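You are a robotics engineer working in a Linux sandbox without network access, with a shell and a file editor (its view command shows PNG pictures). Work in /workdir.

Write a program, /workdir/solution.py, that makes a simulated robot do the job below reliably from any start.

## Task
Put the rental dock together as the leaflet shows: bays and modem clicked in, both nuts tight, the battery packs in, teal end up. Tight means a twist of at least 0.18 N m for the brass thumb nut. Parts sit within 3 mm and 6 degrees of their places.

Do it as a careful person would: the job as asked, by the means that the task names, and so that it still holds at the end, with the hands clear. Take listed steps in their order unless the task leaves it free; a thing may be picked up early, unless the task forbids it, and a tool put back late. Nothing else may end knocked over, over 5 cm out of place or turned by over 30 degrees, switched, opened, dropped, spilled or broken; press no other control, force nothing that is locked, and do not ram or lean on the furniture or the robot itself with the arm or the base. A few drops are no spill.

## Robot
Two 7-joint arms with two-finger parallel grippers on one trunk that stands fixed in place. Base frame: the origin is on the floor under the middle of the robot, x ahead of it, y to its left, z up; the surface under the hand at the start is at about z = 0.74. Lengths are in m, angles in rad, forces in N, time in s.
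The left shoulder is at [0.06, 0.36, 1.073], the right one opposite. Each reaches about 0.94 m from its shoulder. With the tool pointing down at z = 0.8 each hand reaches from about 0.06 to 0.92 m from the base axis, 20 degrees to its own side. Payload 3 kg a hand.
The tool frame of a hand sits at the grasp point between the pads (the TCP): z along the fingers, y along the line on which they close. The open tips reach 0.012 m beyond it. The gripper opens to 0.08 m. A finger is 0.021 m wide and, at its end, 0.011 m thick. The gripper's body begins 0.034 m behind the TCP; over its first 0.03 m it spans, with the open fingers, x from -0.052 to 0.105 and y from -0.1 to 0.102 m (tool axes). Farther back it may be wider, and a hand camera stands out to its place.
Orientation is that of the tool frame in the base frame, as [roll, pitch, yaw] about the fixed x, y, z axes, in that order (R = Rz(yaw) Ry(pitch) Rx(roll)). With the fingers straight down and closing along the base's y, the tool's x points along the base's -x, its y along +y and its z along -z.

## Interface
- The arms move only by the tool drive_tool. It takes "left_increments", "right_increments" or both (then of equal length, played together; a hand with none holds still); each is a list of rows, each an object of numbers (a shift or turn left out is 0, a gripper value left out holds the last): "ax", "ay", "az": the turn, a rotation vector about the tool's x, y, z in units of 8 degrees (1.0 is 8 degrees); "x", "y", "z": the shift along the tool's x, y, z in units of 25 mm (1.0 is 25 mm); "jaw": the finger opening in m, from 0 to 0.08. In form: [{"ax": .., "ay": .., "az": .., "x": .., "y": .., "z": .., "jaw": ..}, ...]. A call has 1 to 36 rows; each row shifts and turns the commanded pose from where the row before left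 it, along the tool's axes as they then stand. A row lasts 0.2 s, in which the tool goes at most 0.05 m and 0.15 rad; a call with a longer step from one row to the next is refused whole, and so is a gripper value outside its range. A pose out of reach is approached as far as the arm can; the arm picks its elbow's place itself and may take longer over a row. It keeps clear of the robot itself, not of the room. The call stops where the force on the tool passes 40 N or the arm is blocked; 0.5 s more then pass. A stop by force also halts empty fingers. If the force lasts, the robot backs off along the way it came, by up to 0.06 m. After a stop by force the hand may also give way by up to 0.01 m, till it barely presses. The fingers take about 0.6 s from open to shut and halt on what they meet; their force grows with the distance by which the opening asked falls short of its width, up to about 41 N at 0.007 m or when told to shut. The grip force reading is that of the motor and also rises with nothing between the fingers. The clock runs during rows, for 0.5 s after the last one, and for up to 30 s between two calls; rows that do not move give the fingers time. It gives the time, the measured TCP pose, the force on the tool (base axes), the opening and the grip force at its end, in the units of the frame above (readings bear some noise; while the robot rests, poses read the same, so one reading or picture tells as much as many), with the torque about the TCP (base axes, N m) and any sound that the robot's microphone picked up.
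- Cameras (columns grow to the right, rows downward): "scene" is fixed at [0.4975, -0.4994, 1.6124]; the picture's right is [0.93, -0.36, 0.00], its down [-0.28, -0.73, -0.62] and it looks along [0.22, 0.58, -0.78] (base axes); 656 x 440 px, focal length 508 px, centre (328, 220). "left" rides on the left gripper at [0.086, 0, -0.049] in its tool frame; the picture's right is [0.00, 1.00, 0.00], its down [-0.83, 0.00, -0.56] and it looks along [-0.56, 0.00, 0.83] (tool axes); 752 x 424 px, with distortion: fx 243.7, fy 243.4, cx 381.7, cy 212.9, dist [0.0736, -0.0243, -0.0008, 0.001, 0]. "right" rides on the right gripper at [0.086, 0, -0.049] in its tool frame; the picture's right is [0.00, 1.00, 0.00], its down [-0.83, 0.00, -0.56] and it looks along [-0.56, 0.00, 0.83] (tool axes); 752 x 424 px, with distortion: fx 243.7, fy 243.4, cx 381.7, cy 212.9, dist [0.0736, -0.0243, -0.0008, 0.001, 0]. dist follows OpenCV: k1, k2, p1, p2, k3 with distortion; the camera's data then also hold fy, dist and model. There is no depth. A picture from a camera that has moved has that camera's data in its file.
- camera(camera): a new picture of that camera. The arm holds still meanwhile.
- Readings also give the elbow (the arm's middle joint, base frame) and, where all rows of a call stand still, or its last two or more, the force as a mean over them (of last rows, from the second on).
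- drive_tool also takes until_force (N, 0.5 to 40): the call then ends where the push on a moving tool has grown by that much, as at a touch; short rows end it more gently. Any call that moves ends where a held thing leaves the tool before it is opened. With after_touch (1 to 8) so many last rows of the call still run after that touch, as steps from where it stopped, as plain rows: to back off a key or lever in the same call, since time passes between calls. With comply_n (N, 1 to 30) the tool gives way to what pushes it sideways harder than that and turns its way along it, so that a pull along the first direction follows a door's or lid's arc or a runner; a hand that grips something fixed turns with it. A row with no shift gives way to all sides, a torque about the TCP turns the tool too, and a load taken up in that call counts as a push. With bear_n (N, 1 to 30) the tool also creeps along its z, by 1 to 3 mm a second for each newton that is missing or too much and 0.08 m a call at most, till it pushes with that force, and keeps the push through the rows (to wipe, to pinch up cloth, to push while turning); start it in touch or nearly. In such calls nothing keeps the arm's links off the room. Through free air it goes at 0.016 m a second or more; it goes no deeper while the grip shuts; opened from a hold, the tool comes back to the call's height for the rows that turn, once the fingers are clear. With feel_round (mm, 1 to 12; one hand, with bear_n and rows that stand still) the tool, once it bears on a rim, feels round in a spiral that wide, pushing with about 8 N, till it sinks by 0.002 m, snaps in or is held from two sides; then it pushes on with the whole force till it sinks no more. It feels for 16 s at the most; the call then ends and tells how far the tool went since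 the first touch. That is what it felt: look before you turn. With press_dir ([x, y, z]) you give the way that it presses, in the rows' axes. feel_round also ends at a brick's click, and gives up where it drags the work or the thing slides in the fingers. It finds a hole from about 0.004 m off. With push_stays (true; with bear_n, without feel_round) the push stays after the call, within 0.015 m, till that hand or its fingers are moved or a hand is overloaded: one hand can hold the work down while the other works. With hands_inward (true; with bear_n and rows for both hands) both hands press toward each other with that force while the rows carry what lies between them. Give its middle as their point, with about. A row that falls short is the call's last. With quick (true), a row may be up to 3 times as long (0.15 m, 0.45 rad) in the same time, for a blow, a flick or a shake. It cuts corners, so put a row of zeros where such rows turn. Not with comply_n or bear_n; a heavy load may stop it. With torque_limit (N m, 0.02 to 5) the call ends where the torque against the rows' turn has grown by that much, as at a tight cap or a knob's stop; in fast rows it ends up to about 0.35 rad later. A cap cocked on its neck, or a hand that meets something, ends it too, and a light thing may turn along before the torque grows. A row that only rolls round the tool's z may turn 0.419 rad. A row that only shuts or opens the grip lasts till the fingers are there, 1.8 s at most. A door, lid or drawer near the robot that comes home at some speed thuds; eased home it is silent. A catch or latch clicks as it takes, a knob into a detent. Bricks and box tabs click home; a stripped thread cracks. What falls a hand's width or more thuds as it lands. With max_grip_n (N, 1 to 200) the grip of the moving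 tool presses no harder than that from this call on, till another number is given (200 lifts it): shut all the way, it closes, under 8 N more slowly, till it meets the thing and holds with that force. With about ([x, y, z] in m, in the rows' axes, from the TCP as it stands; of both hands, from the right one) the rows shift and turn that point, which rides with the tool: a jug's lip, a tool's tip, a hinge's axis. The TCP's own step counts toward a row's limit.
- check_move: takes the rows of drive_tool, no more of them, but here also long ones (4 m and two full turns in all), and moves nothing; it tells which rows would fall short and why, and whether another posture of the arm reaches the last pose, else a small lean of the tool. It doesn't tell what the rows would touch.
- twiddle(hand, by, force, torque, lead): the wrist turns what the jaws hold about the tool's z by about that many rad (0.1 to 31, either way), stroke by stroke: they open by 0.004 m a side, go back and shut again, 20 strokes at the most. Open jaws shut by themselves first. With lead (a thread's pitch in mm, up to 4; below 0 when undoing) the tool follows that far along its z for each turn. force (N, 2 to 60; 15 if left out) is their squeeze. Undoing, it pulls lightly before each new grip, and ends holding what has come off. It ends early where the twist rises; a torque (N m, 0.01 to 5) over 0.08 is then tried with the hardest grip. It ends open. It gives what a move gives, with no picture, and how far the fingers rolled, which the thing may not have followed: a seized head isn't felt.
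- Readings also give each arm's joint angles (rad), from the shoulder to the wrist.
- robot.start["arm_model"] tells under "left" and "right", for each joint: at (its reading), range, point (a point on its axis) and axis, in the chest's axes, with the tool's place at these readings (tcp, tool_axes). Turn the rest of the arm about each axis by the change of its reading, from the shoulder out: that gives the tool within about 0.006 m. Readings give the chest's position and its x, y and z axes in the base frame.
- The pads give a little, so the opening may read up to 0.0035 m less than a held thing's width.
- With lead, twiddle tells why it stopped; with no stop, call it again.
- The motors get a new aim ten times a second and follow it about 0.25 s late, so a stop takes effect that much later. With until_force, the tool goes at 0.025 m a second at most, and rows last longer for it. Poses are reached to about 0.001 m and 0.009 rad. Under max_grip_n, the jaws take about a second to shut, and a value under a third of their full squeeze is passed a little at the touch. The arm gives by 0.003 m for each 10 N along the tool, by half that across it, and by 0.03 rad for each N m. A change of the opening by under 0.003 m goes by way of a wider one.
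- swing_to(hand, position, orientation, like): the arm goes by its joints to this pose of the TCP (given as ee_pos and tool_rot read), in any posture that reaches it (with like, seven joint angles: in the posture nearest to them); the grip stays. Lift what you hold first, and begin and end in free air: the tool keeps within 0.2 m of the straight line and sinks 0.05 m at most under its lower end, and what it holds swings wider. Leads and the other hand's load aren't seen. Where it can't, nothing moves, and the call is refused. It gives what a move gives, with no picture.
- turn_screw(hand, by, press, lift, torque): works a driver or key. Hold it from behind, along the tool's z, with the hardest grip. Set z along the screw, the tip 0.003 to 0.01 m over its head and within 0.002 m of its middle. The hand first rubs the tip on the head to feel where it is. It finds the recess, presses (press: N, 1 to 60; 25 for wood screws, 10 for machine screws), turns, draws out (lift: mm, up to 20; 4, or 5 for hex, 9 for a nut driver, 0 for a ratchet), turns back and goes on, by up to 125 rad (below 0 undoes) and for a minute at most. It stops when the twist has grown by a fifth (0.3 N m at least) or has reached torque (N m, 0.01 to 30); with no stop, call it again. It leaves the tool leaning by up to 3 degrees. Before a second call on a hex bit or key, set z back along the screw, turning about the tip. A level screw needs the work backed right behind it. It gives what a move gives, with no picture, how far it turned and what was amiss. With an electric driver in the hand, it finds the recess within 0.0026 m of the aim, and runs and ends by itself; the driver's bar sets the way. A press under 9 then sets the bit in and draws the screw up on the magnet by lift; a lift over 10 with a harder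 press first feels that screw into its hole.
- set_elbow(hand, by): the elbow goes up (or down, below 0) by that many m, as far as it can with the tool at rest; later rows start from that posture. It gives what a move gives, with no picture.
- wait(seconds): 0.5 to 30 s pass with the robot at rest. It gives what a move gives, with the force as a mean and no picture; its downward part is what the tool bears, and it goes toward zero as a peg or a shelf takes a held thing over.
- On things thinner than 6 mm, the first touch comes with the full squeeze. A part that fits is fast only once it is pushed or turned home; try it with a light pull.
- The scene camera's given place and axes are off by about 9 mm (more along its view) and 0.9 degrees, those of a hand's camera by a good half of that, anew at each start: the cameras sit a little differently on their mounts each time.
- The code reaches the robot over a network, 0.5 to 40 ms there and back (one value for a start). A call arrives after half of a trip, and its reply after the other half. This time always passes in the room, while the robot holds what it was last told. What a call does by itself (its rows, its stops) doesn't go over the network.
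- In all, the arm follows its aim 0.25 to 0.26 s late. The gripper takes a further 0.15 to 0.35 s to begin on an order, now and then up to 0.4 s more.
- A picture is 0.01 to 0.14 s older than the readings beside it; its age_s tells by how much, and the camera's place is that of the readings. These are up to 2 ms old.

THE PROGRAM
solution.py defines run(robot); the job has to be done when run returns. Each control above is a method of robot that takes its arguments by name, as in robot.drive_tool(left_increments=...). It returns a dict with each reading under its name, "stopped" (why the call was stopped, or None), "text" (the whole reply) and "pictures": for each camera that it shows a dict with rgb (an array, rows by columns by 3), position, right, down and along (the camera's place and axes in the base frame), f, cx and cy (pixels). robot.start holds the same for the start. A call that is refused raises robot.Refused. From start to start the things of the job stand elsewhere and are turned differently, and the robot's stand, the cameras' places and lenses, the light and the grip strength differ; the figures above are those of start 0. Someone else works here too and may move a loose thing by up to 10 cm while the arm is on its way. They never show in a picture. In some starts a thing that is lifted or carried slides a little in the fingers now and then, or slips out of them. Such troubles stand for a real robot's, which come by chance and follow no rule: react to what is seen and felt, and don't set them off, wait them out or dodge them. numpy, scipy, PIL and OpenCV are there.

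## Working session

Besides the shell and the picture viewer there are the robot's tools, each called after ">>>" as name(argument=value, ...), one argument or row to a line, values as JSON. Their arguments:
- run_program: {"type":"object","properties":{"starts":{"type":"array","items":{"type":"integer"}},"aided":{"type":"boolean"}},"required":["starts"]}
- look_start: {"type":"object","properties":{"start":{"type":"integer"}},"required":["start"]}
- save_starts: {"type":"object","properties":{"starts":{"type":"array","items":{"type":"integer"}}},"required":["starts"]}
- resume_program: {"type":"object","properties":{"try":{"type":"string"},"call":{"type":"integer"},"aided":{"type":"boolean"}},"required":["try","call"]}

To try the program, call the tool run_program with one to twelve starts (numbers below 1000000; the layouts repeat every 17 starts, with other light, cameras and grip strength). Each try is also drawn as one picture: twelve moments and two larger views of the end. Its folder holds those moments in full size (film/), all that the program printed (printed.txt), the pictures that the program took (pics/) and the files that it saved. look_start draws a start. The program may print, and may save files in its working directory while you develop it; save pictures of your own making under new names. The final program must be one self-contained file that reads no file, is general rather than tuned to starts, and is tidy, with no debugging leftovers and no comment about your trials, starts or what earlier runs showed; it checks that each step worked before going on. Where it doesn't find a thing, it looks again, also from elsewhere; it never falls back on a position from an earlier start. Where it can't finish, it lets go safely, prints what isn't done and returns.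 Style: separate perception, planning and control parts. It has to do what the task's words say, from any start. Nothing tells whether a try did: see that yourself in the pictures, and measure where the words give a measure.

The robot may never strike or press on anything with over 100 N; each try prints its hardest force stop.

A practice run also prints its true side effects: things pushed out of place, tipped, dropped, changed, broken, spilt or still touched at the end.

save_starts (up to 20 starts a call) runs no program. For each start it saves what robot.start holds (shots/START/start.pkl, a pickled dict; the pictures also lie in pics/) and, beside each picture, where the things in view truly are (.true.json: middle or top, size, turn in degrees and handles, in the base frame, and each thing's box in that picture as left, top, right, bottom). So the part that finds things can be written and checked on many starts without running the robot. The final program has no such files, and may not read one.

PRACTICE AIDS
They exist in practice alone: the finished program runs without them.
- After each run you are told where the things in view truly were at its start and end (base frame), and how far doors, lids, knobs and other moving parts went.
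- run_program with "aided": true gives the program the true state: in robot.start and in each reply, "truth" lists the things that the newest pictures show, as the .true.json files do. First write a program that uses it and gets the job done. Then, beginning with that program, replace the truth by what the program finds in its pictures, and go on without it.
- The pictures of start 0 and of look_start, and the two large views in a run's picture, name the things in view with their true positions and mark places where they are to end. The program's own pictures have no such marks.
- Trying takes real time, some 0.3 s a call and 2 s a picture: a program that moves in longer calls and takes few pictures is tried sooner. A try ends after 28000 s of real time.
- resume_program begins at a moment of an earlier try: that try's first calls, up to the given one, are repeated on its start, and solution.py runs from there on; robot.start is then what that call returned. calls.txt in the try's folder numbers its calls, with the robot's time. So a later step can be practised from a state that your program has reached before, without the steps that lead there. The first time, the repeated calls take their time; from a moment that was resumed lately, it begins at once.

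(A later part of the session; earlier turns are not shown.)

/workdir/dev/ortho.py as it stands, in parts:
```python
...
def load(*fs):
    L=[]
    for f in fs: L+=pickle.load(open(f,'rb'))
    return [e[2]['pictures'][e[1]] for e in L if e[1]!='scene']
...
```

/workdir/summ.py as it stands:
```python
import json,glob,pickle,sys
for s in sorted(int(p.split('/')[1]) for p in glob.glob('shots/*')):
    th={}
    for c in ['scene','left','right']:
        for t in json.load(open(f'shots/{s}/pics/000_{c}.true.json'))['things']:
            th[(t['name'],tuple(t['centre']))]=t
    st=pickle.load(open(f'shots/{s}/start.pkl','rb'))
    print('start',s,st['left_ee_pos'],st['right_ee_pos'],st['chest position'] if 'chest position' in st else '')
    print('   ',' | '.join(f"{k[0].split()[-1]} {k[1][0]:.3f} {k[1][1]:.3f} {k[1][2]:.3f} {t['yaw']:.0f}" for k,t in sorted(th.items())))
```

```bash
cd /workdir && ls && ls dev src runs | head -100 && cat dev/base.py && cat dev/e18.py
```

```text
dev
pics
runs
shots
solution.py
src
start0
summ.py
tmp
dev:
ba.py
base.py
e1.py
e10.py
e11.py
e12.py
e13.py
e14.py
e15.py
e16.py
e17.py
e18.py
e2.py
e3.py
e4.py
e5.py
e6.py
e7.py
e8.py
e9.py
last.sh
meas.py
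mont.py
ortho.py

runs:
002_start1
003_start0
004_start0
005_start0
006_start0
007_start0
008_start0
009_start0
010_start0
011_start0
012_start0
013_start0
014_start0
015_start0
016_start0
017_start0
018_start0
018_start1
018_start10
018_start11
018_start2
018_start3
018_start4
018_start5
018_start6
018_start7
018_start8
018_start9
019_start3
020_start0
020_start11
020_start18
020_start2
020_start20
020_start23
020_start26
020_start27
020_start29
020_start4
020_start5
020_start8

src:
import numpy as np, cv2, pickle, json, time
from scipy.spatial.transform import Rotation as Rot
np.set_printoptions(suppress=True, linewidth=200)

def down(yaw=0.0, lean=0.0, lean_dir=0.0):
    R = Rot.from_euler('z', yaw).as_matrix() @ np.diag([-1., 1., -1.])
    ax = np.array([np.sin(lean_dir), -np.cos(lean_dir), 0])
    return Rot.from_rotvec(ax*lean).as_matrix() @ R

class Bot:
    def __init__(s, robot):
        s.r = robot; s.last = robot.start; s.log=[]
        s.cmd={h:s.pose(h) for h in ('left','right')}
    def pose(s, h):
        return np.array(s.last[h+'_ee_pos']), Rot.from_euler('xyz', s.last[h+'_tool_rot']).as_matrix()
    def sync(s,h): s.cmd[h]=s.pose(h)
    def rows(s, h, p, R, step=0.04, astep=0.12, jaw=None):
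        p0, R0 = s.pose(h)
        if R is None: R = R0
        rv = Rot.from_matrix(R0.T@R).as_rotvec()
        n = int(max(1, np.ceil(np.linalg.norm(p-p0)/step), np.ceil(np.linalg.norm(rv)/astep)))
        rows=[]
        for i in range(n):
            Ri = R0@Rot.from_rotvec(rv*i/n).as_matrix()
            d = Ri.T@(p-p0)/n/0.025
            a = rv/n/np.radians(8)
            row=dict(x=d[0],y=d[1],z=d[2],ax=a[0],ay=a[1],az=a[2])
            if jaw is not None: row['jaw']=jaw
            rows.append({k:float(v) for k,v in row.items()})
        s.cmd[h]=(p,R)
        return rows
    def drive(s, h, rows, **kw):
        s.last = s.r.drive_tool(**{h+'_increments':rows}, **kw)
        if s.last['stopped'] or 'bear_n' in kw or 'comply_n' in kw: s.sync(h)
        return s.last
    def show(s,h,tag=''):
        p,R=s.pose(h)
        extra=[l for l in s.last['text'].split('\n') if not l.startswith(('left','right','chest','clock','stops so','stopped in'))]
        print(tag,h,np.round(p,4),s.last[h+'_tool_rot'],(s.last['stopped'] or '').split(';')[0][:110],'F',s.last[h+'_wrist_force'],'T',s.last[h+'_ft_torque'],'w',s.last[h+'_width'],s.last[h+'_grasp_force'],'t',s.last['clock'],extra)
    def move(s, h, p, R=None, step=0.04, astep=0.12, jaw=None, **kw):
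        p=np.array(p,float)
        if R is None: R=s.cmd[h][1]
        rows=s.rows(h,p,R,step,astep,jaw)
        for i in range(0,len(rows),36):
            s.drive(h, rows[i:i+36], **kw)
            if s.last['stopped']: break
        p1,R1=s.pose(h)
        extra=[l for l in s.last['text'].split('\n') if not l.startswith(('left','right','chest','clock','stops so','stopped in'))]
        if kw.pop('q',0)==0 and (s.last['stopped'] and 'until_force' not in kw) or extra or np.linalg.norm(s.last[h+'_wrist_force'])>2.5: print('move',h,np.round(p,4),'err',np.round((p1-p)*1e3,1),np.round(np.degrees(Rot.from_matrix(R1@R.T).as_rotvec()),2),(s.last['stopped'] or '').split(';')[0][:110],'F',s.last[h+'_wrist_force'],'w',s.last[h+'_width'],'t',s.last['clock'],extra or '')
        return s.last
    def jaw(s,h,w,**kw):
        s.drive(h,[dict(jaw=w)],**kw)
        s.show(h,'jaw %.4f'%w)
    def pic(s, cam, name=None):
        rep = s.r.camera(camera=cam)
        s.log.append((name,cam,rep,{k:v for k,v in s.last.items() if k not in('pictures','truth')}))
        return rep
    def save(s,name='log.pkl'):
        pickle.dump(s.log,open(name,'wb'))
CAM=np.array([0.086,0,-0.049]); AL=np.array([-0.56,0,0.828])
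def view(target,dist,yaw,tilt,roll=0):
    # camera axis tilt from vertical (forward +), at yaw
    R=down(yaw,tilt-0.595,yaw)
    R=Rot.from_rotvec(np.array([np.cos(yaw),np.sin(yaw),0])*roll).as_matrix()@R
    c=np.array(target)-R@AL*dist
    return c-R@CAM,R
def fine(b,h,p,R=None,n=3,tol=0.0005,**kw):
    p=np.array(p,float)
    if R is None: R=b.cmd[h][1]
    b.move(h,p,R,**kw)
    for i in range(n):
        p1,R1=b.pose(h)
        e=p-p1
        if np.linalg.norm(e[:2])<tol: break
        if b.last['stopped']: break
        b.move(h,p,R)
def truth(rep,name): return [t for t in rep['truth'] if name in t['name']]
def wrap(a,per=np.pi): return (a+per/2)%per-per/2
UP=np.array([0,0,1.])
def press(b,h,f,d=0.03,tag='',step=0.001):
    b.move(h,b.pose(h)[0]-[0,0,d],step=step,until_force=f); b.show(h,'PRESS '+tag)
def tr(b,h,*names):
    r=b.pic(h); print([(t['name'][-6:],t['centre'],t['yaw'],t['tilt']) for n in names for t in truth(r,n)]); return r
def wristdist(h,p,R):
    sh=np.array([0.06,0.36 if h=='left' else -0.36,1.073])
    z=R[:,2]; d=p-0.207*z-sh; a=d@z; e=d-a*z; n=np.linalg.norm(e); e/=n
    return np.hypot(a,n-0.088)
def yawof(R):
    z=R[:,2]; ax=np.cross([0,0,-1.],z); s=np.linalg.norm(ax); rv=ax/max(s,1e-9)*np.arctan2(s,-z[2])
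    F=Rot.from_rotvec(-rv).as_matrix()@R
    return np.arctan2(-F[1,0],-F[0,0]),rv
def go(b,h,p,R):
    p0,R0=b.pose(h); sh=np.array([0.06,0.36 if h=='left' else -0.36])
    def un(p,R):
        y,rv=yawof(R); c=np.arctan2(*(p[:2]-sh)[::-1])+(-0.785 if h=='left' else 0.785)
        return c+wrap(y-c,2*np.pi),rv
    (y0,r0),(y1,r1)=un(p0,R0),un(p,R)
    n=int(max(1,np.ceil(np.linalg.norm(p-p0)/0.045),np.ceil((abs(y1-y0)+np.linalg.norm(r1-r0))/0.145)))
    rows=[];pp,RR=p0,R0
    for i in range(1,n+1):
        t=i/n; p1=p0+(p-p0)*t; R1=Rot.from_rotvec(r0+(r1-r0)*t).as_matrix()@down(y0+(y1-y0)*t)
        d=RR.T@(p1-pp)/0.025; a=Rot.from_matrix(RR.T@R1).as_rotvec()/np.radians(8)
        rows.append({k:float(v) for k,v in zip(('x','y','z','ax','ay','az'),np.r_[d,a])}); pp,RR=p1,R1
    for i in range(0,n,36): b.drive(h,rows[i:i+36])
    if b.last['stopped'] or np.linalg.norm(b.pose(h)[0]-p)>0.004: b.show(h,'PROBLEM')
def look(b,h,target,dist,yaw,tilt,name):
    sh=np.array([0.06,0.36 if h=='left' else -0.36,0])
    to=(sh-target)*[1,1,0]; to/=np.linalg.norm(to)
    for k in np.arange(0,0.2,0.01):
        p,R=view(target+to*k,dist,yaw,tilt)
        if wristdist(h,p,R)<0.70: break
    p[2]=max(p[2],0.925)
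    go(b,h,p,R); b.pic(h,name)
def run(robot):
    b=Bot(robot)
    C=np.array(truth(robot.start,'case')[0]['centre']); C[2]=0.78
    b.log.append(('start',None,robot.start,{k:v for k,v in b.last.items() if k not in('pictures','truth')}))
    go(b,'right',np.array([0.38,-0.5,1.08]),down())
    for h,s in (('left',1),('right',-1)):
        go(b,h,np.array([0.66,0.2*s,1.05]),down(0,-0.25)); b.pic(h,'over')
        if h=='left':
            look(b,h,C+[0.03,0.28,0],0.27,0.6,0.45,'zone'); 
        else:
            look(b,h,C+[0.07,-0.25,0.03],0.25,-0.5,0.5,'zone'); 
        for yaw,tilt in ((0.7,0.3),(0,0.75),(-0.9,0.2),(-1.6,0.65),(-2.6,0.45)):
            look(b,h,C+0.03*np.array([np.cos(s*yaw),np.sin(s*yaw),0]),0.23,s*yaw,tilt,'ring')
        look(b,h,C+([0.08,0.30,0] if h=='left' else [0.2,0,0]),0.25,-1.3*s,0.5,'zone')
        go(b,h,np.array([0.55,0.35*s,1.05]),down(0)); go(b,h,np.array([0.38,0.5*s,1.08]),down())
    b.pic('scene')
    b.save()
```

```bash
cd /workdir && cat dev/meas.py && cat dev/ortho.py && cat dev/mont.py && python summ.py
```

```text
import sys; sys.path.insert(0,'dev')
from ortho import *
from scipy.optimize import least_squares
from scipy.ndimage import map_coordinates
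def rect(cx,cy,z,lx,ly,pol,trim=0.003,n=None):
    # returns pts, outward, pol ; pol=+1: brighter inside
    P=[];O=[]
    for ax,(a,b) in enumerate(((lx,ly),(ly,lx))):
        t=np.linspace(-1,1,n[ax])*(b/2-trim)
        for s in (-1,1):
            q=np.zeros((len(t),3)); q[:,ax]=s*a/2; q[:,1-ax]=t
            o=np.zeros((len(t),3)); o[:,ax]=s
            P.append(q+[cx,cy,z]);O.append(o)
    P=np.vstack(P);O=np.vstack(O)
    return P,O,np.full(len(P),pol)
def circ(cx,cy,z,r,pol,n=12):
    a=np.arange(n)*2*np.pi/n; O=np.c_[np.cos(a),np.sin(a),0*a]
    return O*r+[cx,cy,z],O,np.full(n,pol)
def model(d):
    d={k:v*1e-3 for k,v in d.items()}
    c=(0.65,0.06); E=[]
    E.append(rect(*c,d['zr'],d['cw'],d['cl'],0,0.006,(40,22)))
    E.append(rect(*c,d['zr'],d['cw']-2*d['wall'],d['cl']-2*d['wall'],-1,0.006,(40,22)))
    for i in (-1,0,1):
        E.append(rect(c[0]+d['sx'],c[1]+i*d['sp'],d['zs'],d['sl'],d['sw'],1,0.004,(6,14)))
        E.append(rect(c[0]+d['sx'],c[1]+i*d['sp'],d['zs'],d['sl']-2*d['sth'],d['sw']-2*d['sth'],-1,0.003,(6,14)))
    E.append(rect(c[0]+d['mx'],c[1]+d['my'],d['zm'],d['mw'],d['ml'],1,0.003,(6,3)))
    E.append(rect(c[0]+d['mx'],c[1]+d['my'],d['zm'],d['mw']-2*d['mth'],d['ml']-2*d['mth'],-1,0.002,(6,3)))
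    for s in (-1,1): E.append(circ(c[0]+d['px'],c[1]+s*d['py'],d['zp'],d['pr'],1))
    c=(0.82,0.06)
    E.append(rect(*c,d['zc'],d['vw'],d['vl'],-1,0.006,(40,22)))
    for i in (-1,0,1): E.append(rect(c[0]+d['ox'],c[1]+i*d['op'],d['zc'],d['ol'],d['ow'],0,0.003,(6,14)))
    for s in (-1,1): E.append(circ(c[0]+d['hx'],c[1]+s*d['hy'],d['zc'],d['hr'],-1))
    E.append(rect(c[0]+d['gx'],c[1],d['zg'],d['gw'],d['gl'],0,0.003,(14,3)))
    return [np.concatenate(a) for a in zip(*E)]
def search(p,m,X,O,pol,L):
    im=cv2.GaussianBlur(np.sqrt(p['rgb'].astype(np.float32)),(0,0),0.6)
    T=np.cross([0,0,1],O)
    uv=proj(p,m,X); t=proj(p,m,X+T*1e-4)-uv; t/=np.linalg.norm(t,axis=1)[:,None]; n=np.c_[t[:,1],-t[:,0]]
    n*=np.sign(((proj(p,m,X+O*1e-4)-uv)*n).sum(1))[:,None]
    s=np.arange(-L-1,L+1.01,0.25)
    q=uv[:,None,None]+s[None,:,None,None]*n[:,None,None]+np.array([-1,0,1])[None,None,:,None]*t[:,None,None]
    q=q.astype(np.float32)
    v=cv2.remap(im,q[...,0].reshape(len(X),-1),q[...,1].reshape(len(X),-1),cv2.INTER_CUBIC).reshape(len(X),len(s),3,3).mean(2)
    g=v[:,4:]-v[:,:-4]; s=s[2:-2]
    mag=np.linalg.norm(g,axis=2); lum=-g.sum(2)/1.73
    sc=np.where(pol[:,None]==0,mag,lum*pol[:,None])
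    pk=(sc[:,1:-1]>=sc[:,:-2])&(sc[:,1:-1]>sc[:,2:])
    w=np.where(pk,sc[:,1:-1],0)*np.exp(-0.5*(s[1:-1]/(0.6*L))**2)
    k=w.argmax(1)+1; i=np.arange(len(X))
    a,b,c=sc[i,k-1],sc[i,k],sc[i,k+1]
    off=s[k]+0.25*0.5*(a-c)/np.minimum(a-2*b+c,-1e-6)
    cc,R=campose(p,m); z=(X-cc)@R[:,2]
    ok=(w.max(1)>0.25)&(uv[:,0]>8)&(uv[:,0]<744)&(uv[:,1]>8)&(uv[:,1]<416)&(z>0.03)&(np.linalg.norm(X-cc,axis=1)<0.27)&~((uv[:,1]>285)&(abs(abs(uv[:,0]-384)-190)<100))
    return ok,uv+n*off[:,None],n
if __name__=='__main__':
    P=load('runs/004_start0/log.pkl')[:15]+load('runs/003_start0/log.pkl')[3:8]
    d=dict(zr=793,cw=130,cl=230,wall=3,sx=-12,sp=45,zs=764,sl=79,sw=32,sth=4,mx=44,my=70,zm=762,mw=14,ml=27,mth=2.5,px=-12,py=96,zp=793,pr=7,zc=762,vw=130,vl=230,ox=-12,op=45,ol=73,ow=26,hx=-12,hy=96,hr=4.5,gx=48,zg=784,gw=12,gl=68)
    keys=list(d); 
    x=np.r_[[-3.597+0,3.321,-3.209,0.499,-0.322,0.043],np.zeros(6*len(P)),list(d.values()),np.zeros(5)]
    x[0]=-7
    d0=x[6+6*len(P):-5].copy()
    def unpack(x): return x[:6],x[6:6+6*len(P)].reshape(-1,6),dict(zip(keys,x[6+6*len(P):-5])),x[-5:]
    def cam(p,y):
        p=dict(p); p['f']+=y[0];p['fy']+=y[0];p['cx']+=y[1];p['cy']+=y[2];p['dist']=p['dist']+np.array([y[3],y[4],0,0,0])*0.01; return p
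    for it,(L,sp,sd,si) in enumerate([(10,1,0.01,1e-3),(8,1,0.01,1e-3),(6,1,0.01,1e-3),(4,1,1,1e-3),(3,1,2,1e-3),(2,1,3,1e-3),(2,1,3,1e-3),(2,1,3,3),(2,1,3,3)]):
        m,e,d,y=unpack(x); X,O,pol=model(d)
        M=[search(cam(p,y),m+e[i],X,O,pol,L) for i,p in enumerate(P)]
        def res(x):
            m,e,d,y=unpack(x); X,_,_=model(d)
            return np.concatenate([((proj(cam(p,y),m+e[i],X[ok])-q[ok])*n[ok]).sum(1) for i,(p,(ok,q,n)) in enumerate(zip(P,M))])
        pri=np.r_[np.full(6,1e-3),np.tile(1/(sp*np.array([.7,.7,.7,.2,.2,.2])),len(P)),np.full(len(keys),1/sd),np.full(5,1/si)]
        x0=np.r_[np.zeros(6+6*len(P)),d0,np.zeros(5)]
        r=res(x); J=np.array([(res(x+np.eye(len(x))[k]*0.01)-r)/0.01 for k in range(len(x))]).T
        dx=np.zeros(len(x))
        for _ in range(15):
            rr=r+J@dx; w=1/(1+(rr/(0.2*L))**2)**2
            dx=np.linalg.solve(J.T@(J*w[:,None])+np.diag(pri**2),-J.T@(w*r)-pri**2*(x-x0))
        x=x+dx; m,e,d,y=unpack(x)
        print(L,len(r),np.median(abs(res(x))).round(3),m,e.std(0),y)
        if it in(6,8): print({k:round(float(v),2) for k,v in d.items()})
        if it==6: pickle.dump((m,e),open('tmp/meas.pkl','wb'))
    print(e)
    ims=[]
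    for i in (1,5,11,14):
        im=cv2.resize(P[i]['rgb'][...,::-1],None,fx=2,fy=2,interpolation=cv2.INTER_CUBIC)
        for u in proj(cam(P[i],y),m+e[i],model(d)[0]): cv2.circle(im,tuple(np.round(u*2+0.5).astype(int).clip(-1e4,1e4).astype(int).tolist()),1,(0,0,255),-1)
        ims.append(im[:,300:1200])
    cv2.imwrite('tmp/a.png',np.vstack([np.hstack(ims[:2]),np.hstack(ims[2:])]))
import pickle,cv2,numpy as np,sys
from scipy.spatial.transform import Rotation as Rot
np.set_printoptions(suppress=True,linewidth=200,precision=3)
def load(*fs):
    L=[]
    for f in fs: L+=pickle.load(open(f,'rb'))
    return [e[2]['pictures'][e[1]] for e in L if e[1]!='scene']
def campose(p,m):
    R=Rot.from_matrix(np.array([p['right'],p['down'],p['along']]).T).as_matrix()
    return p['position']+R@m[:3]*1e-3, R@Rot.from_rotvec(np.radians(m[3:6])).as_matrix()
def proj(p,m,X):
    c,R=campose(p,m)
    q=(X-c)@R; x=q[...,0]/q[...,2]; y=q[...,1]/q[...,2]; r2=x*x+y*y
    k1,k2,p1,p2,k3=p['dist']; g=1+k1*r2+k2*r2*r2
    return np.stack([p['f']*(x*g+2*p1*x*y+p2*(r2+2*x*x))+p['cx'],p['fy']*(y*g+p1*(r2+2*y*y)+2*p2*x*y)+p['cy']],-1)
def ortho(p,m,o,ex,ey,w,h,res=0.00025,grid=0.01):
    a=np.arange(-w,w,res);b=np.arange(-h,h,res)
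    X=np.array(o)+a[None,:,None]*np.array(ex)+b[:,None,None]*np.array(ey)
    uv=proj(p,m,X).astype(np.float32)
    im=cv2.remap(p['rgb'][...,::-1],uv[...,0],uv[...,1],cv2.INTER_CUBIC)
    im=(255*(im/255.)**0.7).astype(np.uint8)
    if grid:
        for g in np.arange(-30,31)*grid:
            for g2 in np.arange(-30,31)*grid:
                cv2.circle(im,(int(round((g+w)/res)),int(round((g2+h)/res))),1 if (abs(g)>1e-6 and abs(g2)>1e-6) else 2,(0,0,255),-1)
    return im
import cv2,numpy as np,sys
out=sys.argv[1]; cols=int(sys.argv[2]); sc=float(sys.argv[3]); fs=sys.argv[4:]
ims=[]
for f in fs:
    im=cv2.imread(f)
    if 'left' in f or 'right' in f: im=im[::-1,::-1]
    im=cv2.resize(im,None,fx=sc,fy=sc,interpolation=cv2.INTER_CUBIC)
    cv2.putText(im,f.split('/')[-1],(5,15),0,0.5,(0,255,255),1)
    ims.append(im)
H=max(i.shape[0] for i in ims);W=max(i.shape[1] for i in ims)
ims=[cv2.copyMakeBorder(i,0,H-i.shape[0],0,W-i.shape[1],0) for i in ims]
while len(ims)%cols: ims.append(ims[0]*0)
cv2.imwrite(out,np.vstack([np.hstack(ims[i:i+cols]) for i in range(0,len(ims),cols)]))
start 0 [0.55, 0.3074, 1.0268] [0.5428, -0.1167, 1.0996] [0.0001, -0.0001, 1.0731]
    nut 0.752 0.389 0.756 79 | nut 0.880 0.210 0.756 -152 | bay 0.594 0.430 0.773 150 | bay 0.607 0.225 0.773 -66 | bay 0.794 0.343 0.773 -175 | cover 0.820 0.060 0.771 -90 | plug 0.556 -0.028 0.763 30 | sign 0.815 -0.200 0.803 -90 | board 0.735 0.060 0.758 -90 | case 0.650 0.060 0.783 -90 | pack 0.625 -0.230 0.808 -90 | pack 0.625 -0.175 0.808 -90 | pack 0.625 -0.120 0.808 -90
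start 1 [0.5368, 0.2591, 1.035] [0.6201, -0.2993, 1.0108] [-0.0002, 0.0001, 1.0729]
    nut 0.714 0.112 0.756 164 | nut 0.851 0.150 0.756 -14 | bay 0.600 0.323 0.773 -59 | bay 0.789 0.298 0.773 -119 | bay 0.865 0.219 0.773 -5 | cover 0.800 -0.126 0.771 92 | plug 0.818 0.246 0.763 159 | sign 0.815 -0.300 0.803 -90 | board 0.735 -0.040 0.758 -90 | case 0.650 -0.040 0.783 -90 | pack 0.625 -0.330 0.808 -90 | pack 0.625 -0.275 0.808 -90 | pack 0.625 -0.220 0.808 -90
start 2 [0.597, 0.2031, 1.0133] [0.6244, -0.3035, 1.0095] [-0.0001, -0.0, 1.0729]
    nut 0.705 0.313 0.752 -5 | nut 0.772 0.058 0.756 165 | bay 0.651 0.261 0.773 -172 | bay 0.765 0.274 0.773 -152 | bay 0.897 0.122 0.773 13 | cover 0.884 -0.180 0.770 101 | plug 0.594 0.040 0.763 161 | sign 0.865 -0.350 0.803 -90 | board 0.785 -0.090 0.758 -90 | case 0.700 -0.090 0.783 -90 | pack 0.675 -0.380 0.808 -90 | pack 0.675 -0.325 0.808 -90 | pack 0.675 -0.270 0.808 -90
start 3 [0.583, 0.2123, 1.0394] [0.4875, -0.1787, 1.0482] [-0.0001, -0.0001, 1.0729]
    nut 0.531 0.136 0.756 82 | nut 0.609 0.334 0.756 -17 | bay 0.545 0.022 0.773 177 | bay 0.777 0.254 0.773 66 | bay 0.882 0.176 0.773 -37 | cover 0.820 -0.040 0.771 -90 | plug 0.697 0.339 0.763 -131 | sign 0.815 -0.300 0.803 -90 | board 0.735 -0.040 0.758 -90 | case 0.650 -0.040 0.783 -90 | pack 0.625 -0.330 0.808 -90 | pack 0.625 -0.275 0.808 -90 | pack 0.625 -0.220 0.808 -90
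start 4 [0.5412, 0.2083, 1.0494] [0.5507, -0.2448, 1.0527] [-0.0002, 0.0001, 1.0732]
    nut 0.539 0.068 0.756 -51 | nut 0.632 0.111 0.756 -159 | bay 0.556 0.140 0.773 -46 | bay 0.703 0.276 0.773 38 | bay 0.800 0.205 0.773 141 | cover 0.849 0.022 0.769 -102 | plug 0.638 0.258 0.763 6 | sign 0.815 -0.350 0.803 -90 | board 0.735 -0.090 0.758 -90 | case 0.650 -0.090 0.783 -90 | pack 0.625 -0.380 0.808 -90 | pack 0.625 -0.325 0.808 -90 | pack 0.625 -0.270 0.808 -90
start 5 [0.5387, 0.2153, 1.0221] [0.5789, -0.2894, 0.9973] [-0.0, -0.0, 1.0727]
    nut 0.751 0.294 0.756 -41 | nut 0.824 0.316 0.756 -53 | bay 0.615 0.165 0.773 19 | bay 0.635 0.328 0.773 129 | bay 0.904 0.171 0.773 -118 | cover 0.870 -0.040 0.771 -90 | plug 0.713 0.124 0.763 -56 | sign 0.865 -0.300 0.803 -90 | board 0.785 -0.040 0.758 -90 | case 0.700 -0.040 0.783 -90 | pack 0.675 -0.330 0.808 -90 | pack 0.675 -0.275 0.808 -90 | pack 0.675 -0.220 0.808 -90
start 6 [0.5353, 0.2169, 1.0911] [0.5567, -0.2731, 1.0418] [0.0001, -0.0002, 1.0729]
    nut 0.655 0.296 0.756 -129 | nut 0.853 0.157 0.756 165 | bay 0.552 0.299 0.773 -104 | bay 0.646 0.127 0.773 -126 | bay 0.798 0.242 0.773 110 | cover 0.836 -0.021 0.771 112 | plug 0.582 0.217 0.763 84 | sign 0.815 -0.300 0.803 -90 | board 0.735 -0.040 0.758 -90 | case 0.650 -0.040 0.783 -90 | pack 0.625 -0.330 0.808 -90 | pack 0.625 -0.275 0.808 -90 | pack 0.625 -0.220 0.808 -90
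start 7 [0.5212, 0.3341, 1.0334] [0.6194, -0.2133, 1.0036] [-0.0, 0.0001, 1.0729]
    nut 0.652 0.419 0.756 107 | nut 0.744 0.289 0.756 6 | bay 0.615 0.252 0.773 5 | bay 0.773 0.364 0.773 -145 | bay 0.860 0.297 0.773 143 | cover 0.820 0.060 0.771 -90 | plug 0.838 0.219 0.763 -98 | sign 0.815 -0.200 0.803 -90 | board 0.735 0.060 0.758 -90 | case 0.650 0.060 0.783 -90 | pack 0.625 -0.230 0.808 -90 | pack 0.625 -0.175 0.808 -90 | pack 0.625 -0.120 0.808 -90
start 8 [0.6006, 0.1317, 1.0478] [0.5376, -0.3441, 1.0663] [-0.0001, 0.0001, 1.073]
    nut 0.550 0.146 0.756 157 | nut 0.583 0.208 0.756 131 | bay 0.558 0.087 0.773 100 | bay 0.623 0.155 0.773 -93 | bay 0.658 0.229 0.773 -157 | cover 0.846 -0.153 0.771 -104 | plug 0.532 -0.066 0.763 157 | sign 0.815 -0.400 0.803 -90 | board 0.735 -0.140 0.758 -90 | case 0.650 -0.140 0.783 -90 | pack 0.625 -0.430 0.808 -90 | pack 0.625 -0.375 0.808 -90 | pack 0.625 -0.320 0.808 -90
start 9 [0.6264, 0.3011, 1.0676] [0.5417, -0.3053, 1.0249] [0.0002, -0.0, 1.0731]
    nut 0.692 0.266 0.756 -166 | nut 0.755 0.150 0.756 8 | bay 0.527 0.191 0.773 5 | bay 0.542 -0.052 0.773 150 | bay 0.859 0.206 0.773 88 | cover 0.820 -0.040 0.771 -90 | plug 0.576 0.303 0.763 96 | sign 0.815 -0.300 0.803 -90 | board 0.735 -0.040 0.758 -90 | case 0.650 -0.040 0.783 -90 | pack 0.625 -0.330 0.808 -90 | pack 0.625 -0.275 0.808 -90 | pack 0.625 -0.220 0.808 -90
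start 10 [0.5696, 0.2892, 1.0437] [0.6617, -0.1281, 1.0832] [-0.0001, -0.0, 1.0732]
    nut 0.529 0.192 0.756 85 | nut 0.900 0.206 0.756 166 | bay 0.568 0.277 0.773 -3 | bay 0.669 0.301 0.773 88 | bay 0.818 0.364 0.773 -161 | cover 0.820 0.060 0.771 -90 | plug 0.607 0.272 0.763 -60 | sign 0.815 -0.200 0.803 -90 | board 0.735 0.060 0.758 -90 | case 0.650 0.060 0.783 -90 | pack 0.625 -0.230 0.808 -90 | pack 0.625 -0.175 0.808 -90 | pack 0.625 -0.120 0.808 -90
start 11 [0.4894, 0.2165, 1.0411] [0.5937, -0.2255, 1.04] [0.0001, -0.0002, 1.073]
    nut 0.530 0.168 0.756 170 | nut 0.684 0.351 0.751 15 | bay 0.664 0.202 0.773 106 | bay 0.737 0.278 0.773 -65 | bay 0.806 0.227 0.773 -170 | cover 0.833 0.007 0.771 81 | plug 0.542 0.226 0.763 -100 | sign 0.815 -0.300 0.803 -90 | board 0.735 -0.040 0.758 -90 | case 0.650 -0.040 0.783 -90 | pack 0.625 -0.330 0.808 -90 | pack 0.625 -0.275 0.808 -90 | pack 0.625 -0.220 0.808 -90
start 12 [0.5912, 0.253, 1.0718] [0.5554, -0.3221, 1.0991] [-0.0002, 0.0001, 1.0729]
    nut 0.585 0.165 0.756 -33 | nut 0.678 0.219 0.756 69 | bay 0.587 0.069 0.773 -168 | bay 0.669 0.319 0.773 36 | bay 0.833 0.262 0.773 -178 | cover 0.876 -0.026 0.771 71 | plug 0.587 -0.048 0.763 39 | sign 0.865 -0.300 0.803 -90 | case 0.700 -0.040 0.783 -90 | pack 0.675 -0.330 0.808 -90 | pack 0.675 -0.275 0.808 -90 | pack 0.675 -0.220 0.808 -90
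start 13 [0.5191, 0.1527, 1.0767] [0.4864, -0.2806, 1.0815] [0.0002, -0.0, 1.0728]
    nut 0.634 0.122 0.756 -73 | nut 0.721 0.223 0.756 134 | bay 0.528 0.246 0.773 9 | bay 0.601 0.292 0.773 144 | bay 0.757 0.317 0.773 42 | cover 0.820 -0.040 0.771 -90 | plug 0.535 -0.004 0.763 -83 | sign 0.815 -0.300 0.803 -90 | board 0.735 -0.040 0.758 -90 | case 0.650 -0.040 0.783 -90 | pack 0.625 -0.330 0.808 -90 | pack 0.625 -0.275 0.808 -90 | pack 0.625 -0.220 0.808 -90
start 14 [0.5759, 0.1952, 1.0954] [0.4779, -0.2178, 1.0385] [-0.0, -0.0, 1.0729]
    nut 0.533 0.209 0.756 147 | nut 0.851 0.234 0.756 54 | bay 0.537 0.140 0.773 -174 | bay 0.644 0.190 0.773 -132 | bay 0.696 0.303 0.773 135 | cover 0.861 -0.029 0.771 -85 | plug 0.756 0.237 0.763 -90 | sign 0.815 -0.300 0.803 -90 | board 0.735 -0.040 0.758 -90 | case 0.650 -0.040 0.783 -90 | pack 0.625 -0.330 0.808 -90 | pack 0.625 -0.275 0.808 -90 | pack 0.625 -0.220 0.808 -90
start 15 [0.6314, 0.2279, 1.0299] [0.5538, -0.2561, 1.0364] [-0.0002, -0.0001, 1.0731]
    nut 0.534 0.205 0.756 -111 | nut 0.855 0.101 0.756 -83 | bay 0.676 0.274 0.773 -31 | bay 0.772 0.174 0.773 -150 | bay 0.772 0.260 0.773 -67 | cover 0.847 -0.076 0.771 109 | plug 0.577 0.054 0.763 140 | sign 0.815 -0.350 0.803 -90 | board 0.735 -0.090 0.758 -90 | case 0.650 -0.090 0.783 -90 | pack 0.625 -0.380 0.808 -90 | pack 0.625 -0.325 0.808 -90 | pack 0.625 -0.270 0.808 -90
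start 16 [0.4763, 0.2158, 0.9979] [0.6286, -0.2521, 1.0016] [0.0002, -0.0001, 1.073]
    nut 0.611 0.311 0.756 -68 | nut 0.660 0.296 0.756 17 | bay 0.542 0.192 0.773 -173 | bay 0.629 0.222 0.773 -78 | bay 0.848 0.208 0.773 169 | cover 0.839 -0.018 0.771 77 | plug 0.552 -0.038 0.763 -123 | sign 0.815 -0.300 0.803 -90 | board 0.735 -0.040 0.758 -90 | case 0.650 -0.040 0.783 -90 | pack 0.625 -0.330 0.808 -90 | pack 0.625 -0.275 0.808 -90 | pack 0.625 -0.220 0.808 -90
```

```bash
cd /workdir && cat > dev/sheet.py <<'EOF'
import pickle,cv2,numpy as np,sys
def sheet(ims,cols,sc,out='tmp/a.png',labels=None):
    o=[]
    for i,im in enumerate(ims):
        im=cv2.resize(np.ascontiguousarray(im),None,fx=sc,fy=sc,interpolation=cv2.INTER_AREA if sc<1 else cv2.INTER_CUBIC)
        if labels: cv2.putText(im,str(labels[i]),(5,15),0,0.5,(0,255,255),1)
        o.append(im)
    H=max(i.shape[0] for i in o);W=max(i.shape[1] for i in o)
    o=[cv2.copyMakeBorder(i,0,H-i.shape[0],0,W-i.shape[1],0) for i in o]
    while len(o)%cols: o.append(o[0]*0)
    cv2.imwrite(out,np.vstack([np.hstack(o[i:i+cols]) for i in range(0,len(o),cols)]))
STARTS=[0,2,4,5,8,11,18,20,23,26,27,29]
def log(s,run='020'): return pickle.load(open(f'runs/{run}_start{s}/log.pkl','rb'))
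EOF
python - <<'EOF'
import sys; sys.path.insert(0,'dev')
from sheet import *
ims=[];lab=[]
for s in STARTS:
    L=log(s)
    e=L[1]; ims.append(e[2]['pictures'][e[1]]['rgb'][::-1,::-1,::-1]); lab.append(s)
sheet(ims,3,0.85,'tmp/a.png',lab)
L=log(2); print([(e[0],e[1]) for e in L])
ims=[e[2]['pictures'][e[1]]['rgb'][::-1,::-1,::-1] for e in L[1:-1]]
sheet(ims,4,0.65,'tmp/b.png',range(1,20))
EOF
```

```text
[('start', None), ('over', 'left'), ('zone', 'left'), ('ring', 'left'), ('ring', 'left'), ('ring', 'left'), ('ring', 'left'), ('ring', 'left'), ('zone', 'left'), ('over', 'right'), ('zone', 'right'), ('ring', 'right'), ('ring', 'right'), ('ring', 'right'), ('ring', 'right'), ('ring', 'right'), ('zone', 'right'), (None, 'scene')]
```

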